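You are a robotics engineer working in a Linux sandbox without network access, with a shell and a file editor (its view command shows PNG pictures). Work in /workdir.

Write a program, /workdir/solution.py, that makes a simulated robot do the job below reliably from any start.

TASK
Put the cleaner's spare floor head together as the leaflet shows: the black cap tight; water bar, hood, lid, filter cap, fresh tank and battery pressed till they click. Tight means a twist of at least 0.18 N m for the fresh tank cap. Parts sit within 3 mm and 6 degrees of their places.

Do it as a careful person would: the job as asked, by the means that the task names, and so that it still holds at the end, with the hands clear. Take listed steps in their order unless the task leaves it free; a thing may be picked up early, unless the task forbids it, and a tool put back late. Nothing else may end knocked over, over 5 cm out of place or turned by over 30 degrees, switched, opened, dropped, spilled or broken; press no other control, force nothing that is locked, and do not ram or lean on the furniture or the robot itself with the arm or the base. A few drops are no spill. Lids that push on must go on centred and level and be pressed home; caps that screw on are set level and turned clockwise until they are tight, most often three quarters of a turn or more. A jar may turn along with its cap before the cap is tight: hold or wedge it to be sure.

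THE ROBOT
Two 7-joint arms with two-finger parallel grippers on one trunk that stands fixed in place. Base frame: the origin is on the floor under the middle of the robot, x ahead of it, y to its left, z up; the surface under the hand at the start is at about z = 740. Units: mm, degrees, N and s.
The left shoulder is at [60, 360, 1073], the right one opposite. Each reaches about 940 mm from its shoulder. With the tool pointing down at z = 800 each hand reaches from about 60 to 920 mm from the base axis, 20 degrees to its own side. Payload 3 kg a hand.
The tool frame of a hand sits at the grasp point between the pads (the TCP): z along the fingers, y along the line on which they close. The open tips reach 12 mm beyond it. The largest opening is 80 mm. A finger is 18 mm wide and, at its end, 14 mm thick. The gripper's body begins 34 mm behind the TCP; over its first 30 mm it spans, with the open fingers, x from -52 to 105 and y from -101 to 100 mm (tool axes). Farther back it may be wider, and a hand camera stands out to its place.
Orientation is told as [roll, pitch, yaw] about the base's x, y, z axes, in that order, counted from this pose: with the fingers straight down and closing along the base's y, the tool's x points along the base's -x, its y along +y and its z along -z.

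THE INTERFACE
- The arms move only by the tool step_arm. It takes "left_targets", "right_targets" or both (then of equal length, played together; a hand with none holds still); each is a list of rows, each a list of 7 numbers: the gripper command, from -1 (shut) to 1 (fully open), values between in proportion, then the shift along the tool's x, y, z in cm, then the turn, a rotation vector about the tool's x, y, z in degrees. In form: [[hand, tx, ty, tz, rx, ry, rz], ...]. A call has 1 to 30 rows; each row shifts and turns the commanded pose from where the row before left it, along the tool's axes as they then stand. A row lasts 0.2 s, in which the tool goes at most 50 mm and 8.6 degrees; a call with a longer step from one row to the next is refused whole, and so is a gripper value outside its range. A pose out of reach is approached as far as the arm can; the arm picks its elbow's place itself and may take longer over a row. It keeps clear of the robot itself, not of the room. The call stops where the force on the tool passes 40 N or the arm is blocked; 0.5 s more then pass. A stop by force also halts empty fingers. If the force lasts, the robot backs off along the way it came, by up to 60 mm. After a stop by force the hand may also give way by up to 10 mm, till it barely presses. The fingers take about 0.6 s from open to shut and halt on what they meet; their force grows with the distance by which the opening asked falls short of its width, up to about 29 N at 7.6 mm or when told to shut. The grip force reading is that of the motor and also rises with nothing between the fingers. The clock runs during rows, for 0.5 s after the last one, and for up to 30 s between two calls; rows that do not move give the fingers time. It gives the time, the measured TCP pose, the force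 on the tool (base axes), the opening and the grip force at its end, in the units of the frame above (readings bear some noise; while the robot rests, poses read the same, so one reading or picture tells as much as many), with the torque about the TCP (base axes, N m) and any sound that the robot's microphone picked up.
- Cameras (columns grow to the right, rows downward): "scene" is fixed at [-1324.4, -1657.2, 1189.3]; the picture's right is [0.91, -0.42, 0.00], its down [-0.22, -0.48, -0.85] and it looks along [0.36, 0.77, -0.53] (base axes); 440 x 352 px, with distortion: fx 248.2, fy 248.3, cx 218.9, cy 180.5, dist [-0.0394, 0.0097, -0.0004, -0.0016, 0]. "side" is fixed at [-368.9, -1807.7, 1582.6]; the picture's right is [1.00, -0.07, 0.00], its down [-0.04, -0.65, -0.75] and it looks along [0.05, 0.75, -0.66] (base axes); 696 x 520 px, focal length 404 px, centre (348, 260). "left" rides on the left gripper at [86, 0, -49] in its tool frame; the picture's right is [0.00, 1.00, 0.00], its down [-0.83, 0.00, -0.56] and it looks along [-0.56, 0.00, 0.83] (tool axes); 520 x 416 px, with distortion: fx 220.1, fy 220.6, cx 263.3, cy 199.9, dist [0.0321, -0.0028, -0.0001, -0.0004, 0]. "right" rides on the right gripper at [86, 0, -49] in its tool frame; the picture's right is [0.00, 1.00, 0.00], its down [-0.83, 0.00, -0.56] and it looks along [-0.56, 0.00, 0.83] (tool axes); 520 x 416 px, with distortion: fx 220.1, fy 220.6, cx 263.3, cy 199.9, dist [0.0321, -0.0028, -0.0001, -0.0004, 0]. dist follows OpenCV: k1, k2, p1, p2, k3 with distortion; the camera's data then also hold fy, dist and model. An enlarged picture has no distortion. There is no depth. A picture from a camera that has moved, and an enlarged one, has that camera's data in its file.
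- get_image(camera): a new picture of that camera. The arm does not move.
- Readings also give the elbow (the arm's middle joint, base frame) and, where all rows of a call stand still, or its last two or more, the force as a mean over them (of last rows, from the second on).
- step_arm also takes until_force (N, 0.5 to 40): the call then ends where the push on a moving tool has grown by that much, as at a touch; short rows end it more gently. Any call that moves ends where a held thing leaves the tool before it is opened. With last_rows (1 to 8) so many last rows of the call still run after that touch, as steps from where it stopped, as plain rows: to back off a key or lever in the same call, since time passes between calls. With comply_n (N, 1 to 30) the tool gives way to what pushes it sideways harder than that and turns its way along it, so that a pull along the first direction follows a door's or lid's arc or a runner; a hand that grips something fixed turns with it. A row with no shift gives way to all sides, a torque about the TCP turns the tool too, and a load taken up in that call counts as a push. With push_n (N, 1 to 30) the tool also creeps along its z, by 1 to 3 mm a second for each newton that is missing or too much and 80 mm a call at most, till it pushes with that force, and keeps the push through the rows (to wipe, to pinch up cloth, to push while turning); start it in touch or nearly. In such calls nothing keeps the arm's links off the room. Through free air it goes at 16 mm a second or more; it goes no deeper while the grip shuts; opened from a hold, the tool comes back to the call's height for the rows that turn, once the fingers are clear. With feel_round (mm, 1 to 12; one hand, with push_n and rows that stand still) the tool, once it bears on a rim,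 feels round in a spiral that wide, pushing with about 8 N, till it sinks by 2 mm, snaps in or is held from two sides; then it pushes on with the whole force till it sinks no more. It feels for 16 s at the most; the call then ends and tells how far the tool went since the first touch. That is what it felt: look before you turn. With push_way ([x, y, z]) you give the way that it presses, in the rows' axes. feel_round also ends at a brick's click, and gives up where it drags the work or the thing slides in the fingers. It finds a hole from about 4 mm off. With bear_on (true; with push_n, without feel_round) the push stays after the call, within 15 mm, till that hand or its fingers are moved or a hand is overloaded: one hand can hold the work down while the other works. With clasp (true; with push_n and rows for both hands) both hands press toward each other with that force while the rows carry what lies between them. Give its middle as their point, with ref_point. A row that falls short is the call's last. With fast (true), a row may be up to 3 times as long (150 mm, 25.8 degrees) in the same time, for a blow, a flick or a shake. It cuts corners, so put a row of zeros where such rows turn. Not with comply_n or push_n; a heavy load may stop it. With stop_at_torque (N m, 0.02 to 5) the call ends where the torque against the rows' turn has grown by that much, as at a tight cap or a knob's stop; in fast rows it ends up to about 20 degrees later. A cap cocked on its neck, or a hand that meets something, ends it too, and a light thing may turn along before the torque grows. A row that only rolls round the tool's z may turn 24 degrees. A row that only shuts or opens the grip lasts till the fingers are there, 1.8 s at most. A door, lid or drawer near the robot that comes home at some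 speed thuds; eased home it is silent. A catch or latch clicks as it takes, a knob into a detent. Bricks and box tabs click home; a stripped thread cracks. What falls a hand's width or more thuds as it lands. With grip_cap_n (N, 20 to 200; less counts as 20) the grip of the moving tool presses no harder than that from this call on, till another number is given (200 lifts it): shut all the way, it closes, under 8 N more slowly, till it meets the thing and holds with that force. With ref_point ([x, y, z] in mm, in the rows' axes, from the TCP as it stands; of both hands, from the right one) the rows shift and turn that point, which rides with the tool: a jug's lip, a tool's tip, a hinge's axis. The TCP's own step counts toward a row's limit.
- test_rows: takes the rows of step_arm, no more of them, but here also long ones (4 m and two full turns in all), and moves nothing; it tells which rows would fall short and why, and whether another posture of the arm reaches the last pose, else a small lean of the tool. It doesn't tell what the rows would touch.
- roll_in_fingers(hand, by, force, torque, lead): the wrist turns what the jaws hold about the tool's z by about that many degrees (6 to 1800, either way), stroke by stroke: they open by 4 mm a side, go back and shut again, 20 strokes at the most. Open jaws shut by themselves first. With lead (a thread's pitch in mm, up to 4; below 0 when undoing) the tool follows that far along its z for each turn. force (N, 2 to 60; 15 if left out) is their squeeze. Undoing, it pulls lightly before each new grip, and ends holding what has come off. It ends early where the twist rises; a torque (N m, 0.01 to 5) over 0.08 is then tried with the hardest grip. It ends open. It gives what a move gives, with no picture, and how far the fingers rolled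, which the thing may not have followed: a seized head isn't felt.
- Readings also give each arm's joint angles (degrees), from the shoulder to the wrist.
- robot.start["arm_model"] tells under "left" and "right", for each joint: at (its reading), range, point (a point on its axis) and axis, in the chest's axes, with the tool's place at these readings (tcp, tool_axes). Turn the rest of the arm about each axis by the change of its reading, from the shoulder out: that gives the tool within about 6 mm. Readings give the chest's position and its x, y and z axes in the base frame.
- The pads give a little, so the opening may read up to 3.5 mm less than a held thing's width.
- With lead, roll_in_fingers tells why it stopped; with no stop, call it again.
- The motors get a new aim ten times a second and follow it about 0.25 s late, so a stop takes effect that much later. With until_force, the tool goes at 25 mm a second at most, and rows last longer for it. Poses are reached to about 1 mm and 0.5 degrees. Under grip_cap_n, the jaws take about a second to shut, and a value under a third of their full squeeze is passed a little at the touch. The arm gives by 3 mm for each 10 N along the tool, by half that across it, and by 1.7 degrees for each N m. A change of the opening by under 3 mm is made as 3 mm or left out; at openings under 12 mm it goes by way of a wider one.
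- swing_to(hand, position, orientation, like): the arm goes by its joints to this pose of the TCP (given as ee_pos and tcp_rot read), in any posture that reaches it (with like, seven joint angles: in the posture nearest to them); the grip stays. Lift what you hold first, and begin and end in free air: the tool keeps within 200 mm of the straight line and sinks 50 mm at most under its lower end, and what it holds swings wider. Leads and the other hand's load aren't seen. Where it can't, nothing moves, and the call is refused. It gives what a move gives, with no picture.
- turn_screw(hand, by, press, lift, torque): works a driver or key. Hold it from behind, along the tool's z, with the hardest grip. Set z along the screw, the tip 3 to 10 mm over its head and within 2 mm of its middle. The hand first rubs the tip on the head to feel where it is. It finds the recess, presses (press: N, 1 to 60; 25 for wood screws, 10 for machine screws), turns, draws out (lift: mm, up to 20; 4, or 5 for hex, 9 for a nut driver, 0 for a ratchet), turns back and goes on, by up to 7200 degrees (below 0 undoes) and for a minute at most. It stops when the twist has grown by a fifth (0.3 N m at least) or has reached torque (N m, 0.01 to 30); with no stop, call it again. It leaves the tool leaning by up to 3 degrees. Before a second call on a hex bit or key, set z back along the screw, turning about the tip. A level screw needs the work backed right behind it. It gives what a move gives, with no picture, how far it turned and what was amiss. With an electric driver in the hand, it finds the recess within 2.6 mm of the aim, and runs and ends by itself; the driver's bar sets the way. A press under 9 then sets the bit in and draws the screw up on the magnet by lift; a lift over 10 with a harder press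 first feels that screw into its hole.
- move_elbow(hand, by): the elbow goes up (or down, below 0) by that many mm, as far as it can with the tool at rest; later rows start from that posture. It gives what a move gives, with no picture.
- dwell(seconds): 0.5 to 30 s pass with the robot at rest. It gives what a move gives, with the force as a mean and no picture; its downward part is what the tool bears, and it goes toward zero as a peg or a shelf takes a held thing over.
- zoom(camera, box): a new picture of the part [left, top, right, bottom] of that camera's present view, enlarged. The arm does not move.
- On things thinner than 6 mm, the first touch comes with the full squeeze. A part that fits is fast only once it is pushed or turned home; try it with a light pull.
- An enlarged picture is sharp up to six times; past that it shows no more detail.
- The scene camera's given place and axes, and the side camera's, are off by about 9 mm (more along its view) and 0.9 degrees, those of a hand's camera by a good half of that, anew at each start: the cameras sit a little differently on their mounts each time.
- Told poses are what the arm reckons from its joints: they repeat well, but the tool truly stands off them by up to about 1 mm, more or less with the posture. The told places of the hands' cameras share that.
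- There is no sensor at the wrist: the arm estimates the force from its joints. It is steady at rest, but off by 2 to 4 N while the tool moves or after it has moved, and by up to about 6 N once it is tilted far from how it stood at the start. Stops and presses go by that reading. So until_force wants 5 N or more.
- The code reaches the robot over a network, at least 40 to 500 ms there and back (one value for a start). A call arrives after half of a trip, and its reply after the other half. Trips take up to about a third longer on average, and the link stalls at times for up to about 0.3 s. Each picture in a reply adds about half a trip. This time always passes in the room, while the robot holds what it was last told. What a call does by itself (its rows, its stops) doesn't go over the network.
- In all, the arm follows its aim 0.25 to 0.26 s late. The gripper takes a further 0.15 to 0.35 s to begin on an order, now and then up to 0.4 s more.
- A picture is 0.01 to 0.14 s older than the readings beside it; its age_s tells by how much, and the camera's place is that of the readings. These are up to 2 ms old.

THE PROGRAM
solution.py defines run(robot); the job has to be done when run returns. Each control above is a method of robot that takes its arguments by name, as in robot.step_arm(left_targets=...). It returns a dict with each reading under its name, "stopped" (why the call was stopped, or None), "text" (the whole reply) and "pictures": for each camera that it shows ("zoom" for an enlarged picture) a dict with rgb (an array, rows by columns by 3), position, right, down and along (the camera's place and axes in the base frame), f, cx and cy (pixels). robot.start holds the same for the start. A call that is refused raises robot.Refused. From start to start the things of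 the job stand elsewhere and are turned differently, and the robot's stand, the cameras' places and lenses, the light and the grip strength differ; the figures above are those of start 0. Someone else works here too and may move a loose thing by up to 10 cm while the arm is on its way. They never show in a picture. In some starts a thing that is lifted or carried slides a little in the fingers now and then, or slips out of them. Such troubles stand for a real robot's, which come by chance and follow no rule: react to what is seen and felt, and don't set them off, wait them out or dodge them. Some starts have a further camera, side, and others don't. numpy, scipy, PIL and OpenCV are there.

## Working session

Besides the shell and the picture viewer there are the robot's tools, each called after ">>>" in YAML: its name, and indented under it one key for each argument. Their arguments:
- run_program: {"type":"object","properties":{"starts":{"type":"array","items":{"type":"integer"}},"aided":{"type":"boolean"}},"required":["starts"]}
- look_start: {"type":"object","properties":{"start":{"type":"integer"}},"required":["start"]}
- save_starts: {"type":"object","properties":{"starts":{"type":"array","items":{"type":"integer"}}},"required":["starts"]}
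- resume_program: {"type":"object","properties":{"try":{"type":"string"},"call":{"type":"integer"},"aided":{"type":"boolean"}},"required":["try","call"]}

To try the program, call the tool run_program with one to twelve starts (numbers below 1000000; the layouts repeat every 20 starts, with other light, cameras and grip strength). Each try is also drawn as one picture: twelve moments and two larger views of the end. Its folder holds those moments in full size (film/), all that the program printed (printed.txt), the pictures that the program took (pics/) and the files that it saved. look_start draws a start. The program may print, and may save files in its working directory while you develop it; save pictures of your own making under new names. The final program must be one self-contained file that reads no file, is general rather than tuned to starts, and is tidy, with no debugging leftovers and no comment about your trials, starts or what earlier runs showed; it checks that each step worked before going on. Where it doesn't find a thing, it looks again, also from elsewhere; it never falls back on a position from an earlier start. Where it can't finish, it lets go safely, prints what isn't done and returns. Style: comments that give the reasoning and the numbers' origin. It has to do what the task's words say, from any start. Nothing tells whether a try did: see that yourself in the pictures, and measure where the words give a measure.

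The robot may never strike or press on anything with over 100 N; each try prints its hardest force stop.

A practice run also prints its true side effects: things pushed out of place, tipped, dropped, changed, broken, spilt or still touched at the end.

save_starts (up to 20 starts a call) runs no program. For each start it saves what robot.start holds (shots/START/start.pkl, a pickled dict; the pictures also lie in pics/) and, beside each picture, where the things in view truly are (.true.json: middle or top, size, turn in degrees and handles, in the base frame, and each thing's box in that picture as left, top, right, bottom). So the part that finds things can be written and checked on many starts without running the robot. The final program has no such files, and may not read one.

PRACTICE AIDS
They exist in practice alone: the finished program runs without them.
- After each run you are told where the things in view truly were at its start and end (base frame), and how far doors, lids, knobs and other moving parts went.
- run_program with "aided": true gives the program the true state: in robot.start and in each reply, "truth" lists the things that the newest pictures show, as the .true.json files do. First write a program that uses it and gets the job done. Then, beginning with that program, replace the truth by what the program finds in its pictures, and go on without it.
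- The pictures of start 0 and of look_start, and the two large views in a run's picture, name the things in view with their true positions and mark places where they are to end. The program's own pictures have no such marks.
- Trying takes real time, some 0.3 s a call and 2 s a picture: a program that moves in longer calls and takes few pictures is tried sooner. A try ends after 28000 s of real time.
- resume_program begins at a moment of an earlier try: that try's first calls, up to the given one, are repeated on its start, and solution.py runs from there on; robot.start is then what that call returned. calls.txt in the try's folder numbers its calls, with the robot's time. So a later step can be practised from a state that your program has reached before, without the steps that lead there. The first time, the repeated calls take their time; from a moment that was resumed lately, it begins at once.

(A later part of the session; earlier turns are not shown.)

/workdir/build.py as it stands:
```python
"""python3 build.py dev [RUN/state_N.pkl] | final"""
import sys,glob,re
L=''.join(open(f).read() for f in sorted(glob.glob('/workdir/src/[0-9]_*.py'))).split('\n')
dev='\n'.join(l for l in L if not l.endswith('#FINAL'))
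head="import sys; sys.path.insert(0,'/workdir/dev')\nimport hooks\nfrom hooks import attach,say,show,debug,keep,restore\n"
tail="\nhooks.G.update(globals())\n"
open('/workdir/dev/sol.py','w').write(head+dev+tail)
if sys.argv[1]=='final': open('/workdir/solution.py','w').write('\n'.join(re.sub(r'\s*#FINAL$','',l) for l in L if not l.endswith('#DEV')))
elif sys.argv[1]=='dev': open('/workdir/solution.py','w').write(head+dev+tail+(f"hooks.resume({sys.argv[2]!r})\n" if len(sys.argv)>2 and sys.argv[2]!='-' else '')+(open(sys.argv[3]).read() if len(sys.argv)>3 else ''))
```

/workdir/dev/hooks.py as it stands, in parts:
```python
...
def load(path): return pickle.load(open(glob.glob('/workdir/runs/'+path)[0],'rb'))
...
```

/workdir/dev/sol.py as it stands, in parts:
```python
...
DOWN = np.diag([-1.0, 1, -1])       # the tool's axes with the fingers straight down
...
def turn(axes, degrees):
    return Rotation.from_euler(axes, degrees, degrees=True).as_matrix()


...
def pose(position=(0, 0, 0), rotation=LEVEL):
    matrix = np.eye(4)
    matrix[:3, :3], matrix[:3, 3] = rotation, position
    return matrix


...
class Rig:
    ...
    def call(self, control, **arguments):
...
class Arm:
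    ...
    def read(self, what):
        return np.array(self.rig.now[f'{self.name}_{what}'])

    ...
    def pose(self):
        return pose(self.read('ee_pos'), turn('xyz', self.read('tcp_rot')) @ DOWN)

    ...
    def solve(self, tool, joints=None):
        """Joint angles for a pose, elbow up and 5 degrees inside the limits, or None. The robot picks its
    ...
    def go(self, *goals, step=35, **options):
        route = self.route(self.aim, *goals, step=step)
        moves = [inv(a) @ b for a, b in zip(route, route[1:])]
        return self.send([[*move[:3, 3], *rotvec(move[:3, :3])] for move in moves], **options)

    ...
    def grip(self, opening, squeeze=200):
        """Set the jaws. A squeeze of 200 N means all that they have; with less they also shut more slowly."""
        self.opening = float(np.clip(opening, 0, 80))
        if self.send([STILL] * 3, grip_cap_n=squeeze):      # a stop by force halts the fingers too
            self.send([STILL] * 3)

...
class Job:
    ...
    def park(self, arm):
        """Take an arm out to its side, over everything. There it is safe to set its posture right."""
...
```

```bash
cd /workdir; cut -c1-330 runs/037_start80/moves.txt | sed -E "s/ F\[[^]]*\] T\[[^]]*\]//; s/, /,/g; s/ step / /" | head -90
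```

```text
[step 14 at call 335,538 s]
   #336 704s r [397.6,-499.5,1079.5] [0.0,0.0,0.1] w56.2 g0.1   q[12,-39,-31,149,-21,67,-5]
   #337 708s l [538.7,99.4,1029.7] [0.1,23.9,0.1] w79.6 g0.0   q[41,15,-18,103,14,85,19]
   #339 710s l [691.6,121.5,1029.5] [0.1,23.9,0.1] w79.6 g0.0   q[29,46,-19,55,19,104,13]
   #341 714s l [718.2,446.5,1029.6] [0.1,23.9,0.1] w79.6 g0.1   q[9,45,-26,59,13,103,-14]
   #343 717s l [538.9,450.3,1030.1] [0.1,23.8,0.1] w79.6 g0.1   q[20,7,-30,114,-1,83,-10]
   #345 719s l [400.1,499.8,1080.1] [-0.2,0.0,0.0] w79.6 g0.0   q[12,-38,-31,148,-20,67,-5]
   #346 722s r [540.1,-250.0,1029.9] [0.1,23.8,-0.4] w80.0 g0.2   q[29,7,-19,113,7,83,8]
   #348 725s r [720.2,-255.3,1030.2] [0.1,23.8,-0.4] w80.0 g0.1   q[19,45,-20,57,15,104,3]
fresh left cost 20.1 pick [ 589.9 -202.1  776.8   -0.3   -0.  -168.1] place [608.1 462.2 776.7  -0.    0.  -60. ] room 5.0 10
   #350 737s r [400.4,-500.0,1081.3] [-0.1,0.0,0.1] w80.0 g0.0   q[11,-38,-30,148,-19,67,-6]
   #351 743s l [621.6,-171.8,870.4] [-0.2,-0.3,-168.2] w79.6 g0.1   q[48,56,-8,62,7,63,-128]
 seen [-0.8  1.1 -1.1 -0.2 -0.3 -0.6] 0.61 0.62 [0.78 0.82]
   #353 745s l [589.1,-201.2,829.6] [-0.1,0.2,-168.3] w47.6 g0.0   q[51,59,-7,63,6,59,-124]
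   #354 748s l [590.0,-200.9,775.1] [-0.1,0.2,-168.2] w47.6 g0.0 {'until_force': 8}  q[50,65,-6,60,6,55,-124]
   #355 750s l [589.8,-201.0,774.9] [0.0,0.2,-168.2] w32.0 g41.4 {'grip_cap_n': 200}  q[50,65,-6,60,6,55,-124]
   #356 751s l [589.2,-200.7,804.4] [-0.1,0.1,-168.2] w32.0 g41.9   q[50,61,-6,62,6,57,-124]
   #357 758s l [607.8,462.4,805.6] [0.1,0.1,-60.0] w32.0 g41.7   q[23,33,-32,124,32,32,-92]
   #358 761s l [608.4,461.8,774.8] [0.1,0.1,-60.1] w32.0 g41.8 {'until_force': 8} STOP stopped in row 8 (left hand): the force on the tool changed by as much as was asked; the c q[20,37,-28,122,34,29,-94]
   #359 762s l [608.4,461.9,774.7] [-0.3,0.0,-60.1] w41.0 g0.1 {'grip_cap_n': 200}  q[20,37,-28,122,34,30,-94]
   #360 764s l [608.2,462.2,819.2] [-0.3,0.0,-60.1] w41.0 g0.0   q[23,31,-32,124,29,33,-91]
   #361 768s l [539.6,99.9,1031.1] [-0.3,24.0,0.1] w80.0 g0.1   q[56,18,-35,102,19,86,16]
   #363 771s l [693.0,121.8,1030.8] [-0.2,24.0,0.0] w80.0 g0.0   q[35,49,-32,54,28,106,10]
   #365 775s l [719.1,446.8,1031.7] [-0.2,23.9,0.0] w80.0 g0.1   q[15,49,-40,58,22,105,-18]
   #367 778s l [539.1,450.1,1031.5] [0.3,24.0,0.2] w80.0 g0.0   q[37,9,-48,114,2,83,-13]
   #369 781s l [400.7,500.3,1081.3] [0.2,0.3,0.0] w80.0 g0.1   q[24,-43,-41,147,-28,71,2]
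   #370 784s r [538.5,-249.6,1030.3] [0.0,24.1,0.1] w80.0 g0.1   q[27,7,-17,113,6,84,8]
   #372 787s r [719.1,-254.3,1029.5] [0.0,24.1,0.0] w80.0 g0.1   q[18,45,-17,57,14,104,3]
fresh left cost 21.0 pick [610.1 458.8 773.5  23.6  40.8 -56.8] place [ 660.8 -127.   831.2  -11.8  -43.9  -28.4] room 10 10
   #374 794s r [400.5,-499.9,1080.2] [-0.2,0.0,0.0] w80.0 g0.1   q[9,-37,-28,148,-18,66,-7]
   #375 797s l [569.1,484.4,870.8] [0.1,0.1,-60.1] w80.0 g0.0   q[106,-30,-121,130,-41,41,-46]
 seen [ 0.3  0.2 -0.   0.1  0.1 -0.2] 0.6 0.58 [0.79 0.76]
   #377 801s l [610.1,458.8,828.8] [-0.1,44.9,-60.1] w48.0 g0.2   q[141,-50,-132,103,-67,91,-22]
   #378 804s l [610.6,458.6,774.5] [-0.2,44.9,-60.1] w48.0 g0.1 {'until_force': 8}  q[141,-58,-132,100,-73,92,-18]
   #379 806s l [610.3,458.6,774.4] [-0.2,44.9,-60.1] w32.4 g41.8 {'grip_cap_n': 200}  q[141,-58,-132,100,-73,92,-18]
   #380 807s l [610.0,458.7,804.4] [-0.2,44.8,-60.1] w32.4 g42.0   q[139,-55,-130,102,-71,93,-20]
   #381 814s l [660.8,-127.5,861.4] [0.5,-44.9,-30.5] w32.4 g42.0   q[164,-86,-104,94,-129,50,67]
   #382 817s l [653.2,-126.4,852.5] [-0.4,-45.5,-29.9] w32.4 g42.2 {'until_force': 8} STOP stopped in row 7 (left hand): the arm was blocked (forearm on something outside); the comm the left forearm leant on something,up to 43 N hardest press of base,trunk or arm so far: 42 N st
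   #383 818s l [653.1,-126.5,852.5] [-0.4,-45.5,-29.9] w40.2 g0.1 {'grip_cap_n': 200}  hardest press of base,trunk or arm so far: 42 N stops so far: 1 q[162,-89,-103,95,-133,51,67]
   #384 820s l [653.0,-126.4,897.1] [-0.4,-45.5,-29.9] w40.2 g0.1   hardest press of base,trunk or arm so far: 42 N stops so far: 1 q[162,-83,-102,97,-126,51,67]
   #385 826s l [400.4,500.1,1080.0] [0.0,0.1,-0.3] w40.2 g0.1   hardest press of base,trunk or arm so far: 42 N stops so far: 1 q[61,-82,-57,143,-58,103,29]
fresh right cost 4.5 pick [ 645.9 -148.9  830.1   -0.1    0.3   59.8] place [570.4 193.3 826.1   0.2  -0.3 173.2] room 10 10
   #386 830s r [645.8,-149.3,926.9] [0.1,0.2,59.8] w80.0 g0.0   hardest press of base,trunk or arm so far: 42 N stops so far: 1 q[35,23,-16,110,8,48,-45]
 seen [-3.4 -5.5 -0.7 -0.4  0.3 -0.8] 0.14 0.09 [0.   0.62]
   #388 833s r [694.7,-219.6,949.7] [-0.4,24.1,-0.1] w80.0 g0.1   hardest press of base,trunk or arm so far: 42 N stops so far: 1 q[27,43,-23,73,18,91,3]
   #390 835s r [722.1,-169.3,949.3] [-0.5,24.0,0.0] w80.0 g0.1   hardest press of base,trunk or arm so far: 42 N stops so far: 1 q[25,53,-20,55,19,98,8]
   #392 837s r [694.6,-79.4,950.1] [0.3,24.0,0.2] w80.0 g0.1   hardest press of base,trunk or arm so far: 42 N stops so far: 1 q[30,53,-17,55,21,97,15]
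 again fresh 0.48 [ 642.8 -154.   744.5   -0.6    0.2  157.1]
TROUBLE fresh it is not where it was
fresh right cost 4.5 pick [ 642.4 -153.8  808.5   -0.     0.    67.1] place [570.4 193.3 826.1   0.2  -0.3 173.2] room 10 10
   #394 842s r [642.7,-153.9,906.8] [-0.3,-0.2,67.0] w80.0 g0.0   hardest press of base,trunk or arm so far: 42 N stops so far: 1 q[33,24,-14,112,8,44,-53]
 seen [ 0.3 -0.8 -0.4 -0.1 -0.4  0. ] 0.72 0.68 [0.62 0.67]
   #396 844s r [642.8,-153.4,862.4] [0.0,0.0,66.9] w65.1 g0.1   hardest press of base,trunk or arm so far: 42 N stops so far: 1 q[33,29,-14,112,11,40,-54]
   #397 847s r [642.9,-153.3,808.3] [0.0,0.0,66.9] w65.1 g0.0 {'until_force': 8}  hardest press of base,trunk or arm so far: 42 N stops so far: 1 q[32,35,-12,111,12,35,-55]
   #398 849s r [642.8,-153.2,808.3] [-0.1,0.0,67.2] w50.3 g41.8 {'grip_cap_n': 200}  hardest press of base,trunk or arm so far: 42 N stops so far: 1 q[32,35,-12,111,12,35,-56]
   #399 851s r [642.7,-153.0,837.4] [-0.1,0.0,67.2] w50.3 g41.8   hardest press of base,trunk or arm so far: 42 N stops so far: 1 q[32,32,-13,112,11,38,-55]
   #400 856s r [569.7,192.7,862.1] [-0.4,-0.2,173.2] w50.3 g42.3   hardest press of base,trunk or arm so far: 42 N stops so far: 1 q[42,51,8,73,-7,57,-123]
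 held [ 0.3  0.1 -0.3  0.4 -0.1  0.2] 0.68 wide [ 0.3 -0.3 -0.1] 0.68
 seat [0.9 0.3 0.1] 0.64
   #402 858s r [571.3,193.3,852.1] [0.3,-0.1,173.2] w50.3 g41.9   hardest press of base,trunk or arm so far: 42 N stops so far: 1 q[42,52,7,71,-7,57,-123]
   #403 860s r [571.3,193.8,847.5] [0.3,-0.1,173.2] w50.3 g42.0   hardest press of base,trunk or arm so far: 42 N stops so far: 1 q[42,53,7,71,-7,57,-122]
   #404 862s r [571.0,193.3,827.4] [0.2,0.0,173.2] w50.3 g41.9 {'until_force': 8}  hardest press of base,trunk or arm so far: 42 N stops so far: 1 q[42,55,7,71,-7,55,-122]
 short 1.4 off [-0.  -0.4] drop 0.0
   #405 864s r [571.4,194.2,827.2] [0.1,0.0,173.2] w50.3 g42.3 {'push_n': 11,'push_way': [-0.0,-0.0034906514152237317,0.9999939076577904]}  hardest press of base,trunk or arm so far: 42 N stops so far: 1 q[42,55,7,71,-7,55,-122]
   #406 866s r [571.5,194.4,827.1] [0.2,0.0,173.1] w50.3 g41.9 {'push_n': 15,'push_way': [-0.0,-0.0034906514152237317,0.9999939076577904]}  hardest press of base,trunk or arm so far: 42 N stops so far: 1 q[42,55,7,70,-7,55,-122]
   #407 868s r [571.5,194.4,827.1] [0.2,0.0,173.1] w50.3 g41.9 {'push_n': 19,'push_way': [-0.0,-0.0034906514152237317,0.9999939076577904]}  hardest press of base,trunk or arm so far: 42 N stops so far: 1 q[42,55,7,70,-8,55,-122]
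   #408 870s r [571.2,193.8,826.0] [0.1,0.0,173.1] w50.3 g42.0 {'push_n': 23,'push_way': [-0.0,-0.0034906514152237317,0.9999939076577904]}  heard: snap hardest press of base,trunk or arm so far: 42 N stops so far: 1 q[42,55,7,71,-8,55,-122]
   #409 871s r [571.2,193.7,826.0] [0.1,0.0,173.1] w50.3 g41.7   hardest press of base,trunk or arm so far: 42 N stops so far: 1 q[42,55,8,71,-8,55,-122]
 pushed -0.0 True
   #410 873s r [571.1,193.7,826.0] [0.0,0.0,173.1] w58.5 g0.1 {'grip_cap_n': 200}  hardest press of base,trunk or arm so far: 42 N stops so far: 1 q[42,55,8,71,-8,55,-122]
   #411 875s r [570.4,193.8,864.3] [0.0,0.1,173.1] w58.5 g0.0   hardest press of base,trunk or arm so far: 42 N stops so far: 1 q[42,51,8,72,-8,58,-122]
ALL DONE 875.3 clicks 3
   #412 882s r [400.9,-499.9,1080.9] [-0.1,-0.1,0.0] w58.5 g0.0   hardest press of base,trunk or arm so far: 42 N stops so far: 1 q[-3,-34,-18,149,-11,65,-13]
```

```bash
cd /workdir && cat > dev/x_elbow.py <<'E'
def run(robot):
    rb=hooks._attach(robot); rb.verbose=3; rb.out=lambda loud,*a:print(*a,file=rb.file,flush=True)
    J=Job(rb); L,R=J.arms
    def P(x,y,z,r=0,p=0,w=0): return pose((x,y,z),turn('xyz',[r,p,w])@DOWN)
    def q(a,t=''): print(t,a.name[0],round(J.rig.now['time_s']),a.read('joint angles').round().astype(int).tolist(),a.read('elbow').round().tolist(),a.read('ee_pos').tolist())
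    def up(a):
        r=J.rig.call('move_elbow',hand=a.name,by=100); q(a,'  up '+str(r['stopped'])[:60])
    J.park(R)
    seq=[P(538,99,1030,0,24),P(691,121,1030,0,24),P(718,446,1030,0,24),P(538,450,1030,0,24),P(400,500,1080),P(621,-172,900,0,0,-168),P(608,462,900,0,0,-60),
         P(538,99,1030,0,24),P(691,121,1030,0,24),P(718,446,1030,0,24),P(538,450,1030,0,24),P(400,500,1080),P(569,484,900,0,0,-60),P(610,459,900,0,45,-60),P(640,-127,930,0,-45,-30),P(400,500,1080)]
    for g in seq:
        L.go(g,g); q(L)
        if abs(L.read('joint angles')[2])>15: up(L)
    # hands meeting
    for name,gl,gr in (('opposite',P(450,6,1050,-90,0,0),P(450,-20,1050,90,0,0)@pose(rotation=turn('z',90))),
                       ('square',P(487,0,1050,-45,0,0)@pose(rotation=turn('z',180))@pose((0,0,-6)),P(413,0,1050,45,0,0)@pose((0,0,-6)))):
        print(name,[None if x is None else x.round().tolist() for x in (L.solve(gl),R.solve(gr))])
        L.grip(56 if name=='opposite' else 28); R.grip(56 if name=='opposite' else 22)
        try:
            print(L.go(gl,gl)); q(L)
            print(R.go(gr@pose((0,0,-70)),gr@pose((0,0,-70)))); q(R)
            print(R.go(gr,gr,step=5,until_force=8)); q(R)
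            J.rig.call('get_image',camera='scene')
            print(L.go(gl@pose((0,0,-70)))); q(L)
        except Trouble as t: print(t)
        for a in (L,R): a.go(P(400,500*np.sign(a.shoulder[1]),1080)); q(a)
E
python3 build.py dev - dev/x_elbow.py; python3 - <<'E'
import pickle
s=pickle.load(open('/workdir/shots/0/start.pkl','rb')); print(s['arm_model']['left'])
E
```

```text
{'at': [12.02, -9.85, 5.61, 134.33, 1.17, 55.46, 16.92], 'range': [[-164.0, 164.0], [-99.0, 99.0], [-164.0, 164.0], [6.0, 174.0], [-164.0, 164.0], [-33.0, 179.0], [-209.0, 119.0]], 'point': [[60.0, 360.0, 0.0], [60.0, 360.0, 0.0], [7.2, 371.3, 311.3], [84.6, 346.5, 325.4], [431.6, 239.4, 175.7], [431.6, 239.4, 175.7], [515.8, 213.8, 68.7]], 'axis': [[0.0, 0.0, -1.0], [0.2083, 0.9781, 0.0], [0.1672, -0.0356, -0.9853], [0.3015, 0.9533, 0.0167], [-0.7883, 0.2394, 0.5668], [0.2905, 0.9569, -0.0001], [-0.0002, 0.0002, 1.0]], 'slides': [False, False, False, False, False, False, False], 'tcp': [515.8, 213.8, -31.3], 'tool_axes': [[-1.0, -0.0006, -0.0002], [-0.0006, 1.0, -0.0002], [0.0002, -0.0002, -1.0]]}
```

>>> run_program:
  starts: [80]
  aided: true

```text
start 80: the program ran to its end; ended at 121 s after 45 calls; force stops 0; side effects: none; picture: runs/038_start80/film.png
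truly, at the start (base frame, mm): floor head chassis middle [528.0, 106.0, 778.0], turned -97.0 degrees; rear wheel middle [673.0, 427.0, 766.0], turned -90.0 degrees; short roller middle [431.0, 359.0, 767.0], turned -90.0 degrees; lint comb middle [569.0, 359.0, 758.0], turned -90.0 degrees; rear wheel middle [750.0, 373.0, 762.0], turned 140.0 degrees; short roller middle [508.0, 359.0, 767.0], turned -90.0 degrees; lint comb middle [611.0, 359.0, 758.0], turned -90.0 degrees; small dirty-water tank middle [782.0, -180.0, 779.0], turned -5.0 degrees; dirt basket middle [652.0, -303.0, 777.0], turned -90.0 degrees; red float middle [470.0, -183.0, 756.0], turned -90.0 degrees; foam filter middle [470.0, -117.0, 755.0], turned -90.0 degrees; inlet sieve middle [460.0, -247.0, 755.0], turned -90.0 degrees; water bar middle [414.0, -215.0, 757.0], turned -90.0 degrees; roller hood middle [552.0, 500.0, 763.0], turned 0.0 degrees; dirty tank lid middle [524.0, -303.0, 757.0], turned -90.0 degrees; filter cap middle [542.0, -119.0, 757.0], turned -90.0 degrees
truly, at the end (base frame, mm): floor head chassis middle [528.0, 106.0, 778.0], turned -97.0 degrees; rear wheel middle [673.0, 427.0, 766.0], turned -90.0 degrees; short roller middle [431.0, 359.0, 767.0], turned -90.0 degrees; lint comb middle [569.0, 359.0, 758.0], turned -90.0 degrees; rear wheel middle [750.0, 373.0, 762.0], turned 140.0 degrees; short roller middle [508.0, 359.0, 767.0], turned -90.0 degrees; lint comb middle [611.0, 359.0, 758.0], turned -90.0 degrees; small dirty-water tank middle [782.0, -180.0, 779.0], turned -5.0 degrees; dirt basket middle [652.0, -303.0, 777.0], turned -90.0 degrees; red float middle [470.0, -183.0, 756.0], turned -90.0 degrees; foam filter middle [470.0, -117.0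, 755.0], turned -90.0 degrees; inlet sieve middle [460.0, -247.0, 755.0], turned -90.0 degrees; water bar middle [414.0, -215.0, 757.0], turned -90.0 degrees; roller hood middle [552.0, 500.0, 763.0], turned 0.0 degrees; dirty tank lid middle [524.0, -303.0, 757.0], turned -90.0 degrees; filter cap middle [542.0, -119.0, 757.0], turned -90.0 degrees
121.0, 1030.1]
  up None l 36 [29, 46, -20, 56, 20, 104, 13] [319.0, 247.0, 1237.0] [690.6, 120.9, 1030.4]
 l 39 [9, 45, -27, 59, 13, 103, -14] [338.0, 354.0, 1244.0] [718.0, 446.6, 1029.8]
  up None l 40 [2, 43, -14, 59, 5, 102, -10] [334.0, 372.0, 1250.0] [717.5, 446.1, 1030.2]
 l 43 [6, 6, -16, 114, -2, 83, -9] [175.0, 370.0, 1378.0] [537.3, 450.1, 1030.2]
  up None l 44 [6, 6, -16, 114, -2, 83, -9] [176.0, 370.0, 1378.0] [537.6, 450.1, 1029.9]
 l 46 [-1, -35, -19, 149, -12, 65, -12] [-56.0, 385.0, 1377.0] [399.8, 500.0, 1079.2]
  up None l 47 [-14, -33, -8, 149, -4, 64, -19] [-42.0, 345.0, 1383.0] [400.2, 499.7, 1079.9]
 l 50 [-4, 11, -10, 132, 3, 36, -76] [201.0, 383.0, 1367.0] [568.7, 484.1, 899.0]
 l 52 [15, 29, -16, 108, -32, 72, -42] [282.0, 323.0, 1309.0] [610.3, 459.2, 899.9]
  up None l 53 [15, 29, -16, 108, -32, 72, -42] [282.0, 323.0, 1309.0] [610.2, 459.3, 900.0]
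 l 58 [51, 38, -18, 102, -46, -4, 58] [241.0, 177.0, 1274.0] [640.4, -127.4, 930.7]
  up None l 59 [51, 38, -18, 102, -46, -4, 58] [241.0, 177.0, 1274.0] [640.6, -127.0, 930.7]
 l 64 [30, -48, -46, 147, -34, 73, 6] [-79.0, 510.0, 1328.0] [400.4, 500.2, 1078.3]
  up None l 66 [-17, -33, -5, 149, -3, 63, -20] [-40.0, 338.0, 1383.0] [400.8, 500.1, 1078.3]
opposite [[32.0, 0.0, -9.0, 145.0, 109.0, 77.0, -57.0], [19.0, -1.0, 3.0, 146.0, 108.0, 78.0, 33.0]]
None
 l 74 [23, 0, 0, 144, 110, 77, -57] [137.0, 327.0, 1389.0] [451.1, 6.2, 1049.7]
None
 r 78 [17, -4, -7, 149, 99, 84, 34] [122.0, -351.0, 1394.0] [450.8, -90.4, 1050.1]
None
 r 82 [22, -1, -1, 146, 108, 78, 34] [133.0, -332.0, 1390.0] [451.0, -19.7, 1050.5]
None
 l 84 [18, -3, -5, 149, 101, 83, -56] [124.0, 347.0, 1393.0] [450.6, 76.7, 1049.0]
 l 88 [-16, -33, -6, 149, -4, 64, -19] [-41.0, 340.0, 1383.0] [400.5, 500.1, 1080.6]
 r 92 [-6, -34, -15, 149, -9, 64, -15] [-51.0, -369.0, 1380.0] [399.8, -499.7, 1080.4]
square [[34.0, -4.0, -0.0, 134.0, 63.0, 42.0, -193.0], [42.0, -14.0, -3.0, 145.0, 65.0, 36.0, -11.0]]
None
 l 102 [55, -5, -22, 134, 61, 40, -192] [114.0, 336.0, 1394.0] [487.4, 3.9, 1055.1]
None
 r 105 [32, -24, 0, 147, 57, 46, -6] [15.0, -387.0, 1395.0] [413.9, -53.0, 1102.8]
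None
 r 109 [36, -14, 3, 145, 67, 37, -12] [59.0, -355.0, 1400.0] [414.2, -4.2, 1053.6]
None
 l 111 [51, -14, -23, 136, 51, 46, -186] [84.0, 381.0, 1398.0] [486.7, 53.7, 1103.9]
 l 117 [-19, -33, -3, 149, -2, 64, -21] [-37.0, 330.0, 1384.0] [399.6, 500.9, 1079.3]
 r 120 [-8, -33, -13, 149, -8, 64, -15] [-49.0, -364.0, 1381.0] [400.8, -499.9, 1079.9]
```

```bash
cd /workdir && cp -r src dev/src_v2 && sed -n '/def travel/,/def within_reach/p;/def best_find/,/def find_all/p;/def find_again/,/def find_chassis_again/p;/def sight(/,/def sight_chassis/p;/def plan_aside/,/def let_go/p;/def bring/,/def attempt/p' src/6_job.py | grep -n "#DEV" | cut -c1-260
```

```text
82:        say(' again', part.key, round(score, 2), part.pose is not None and show(part.pose))  #DEV
83:        for view in sweep.views[:2] * (part.pose is not None): debug('again', view, [(part.model, part.pose)])  #DEV
106:        say(' seen', show(inv(believed) @ place), round(met, 2), round(score, 2), np.round(ends, 2))  #DEV
107:        debug('pick ' + part.key, views[0], [(model, place)])  #DEV
160:        say(part.key, arm.name, 'cost', round(plan.cost, 1), 'pick', show(plan.pick @ pose(rotation=DOWN)), 'place', show(plan.place @ pose(rotation=DOWN)), 'room', round(clearance(plan.pick, grip.width + 3, self.cloud([part])), 1), round(clearance(plan.pl
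168:                say(' neighbour', other.key, show(inv(other.pose) @ place), round(met, 2))  #DEV
174:        say(' gap', gap, round(clearance(goal, opening, points), 1)) if gap < grip.gap else 0  #DEV
```

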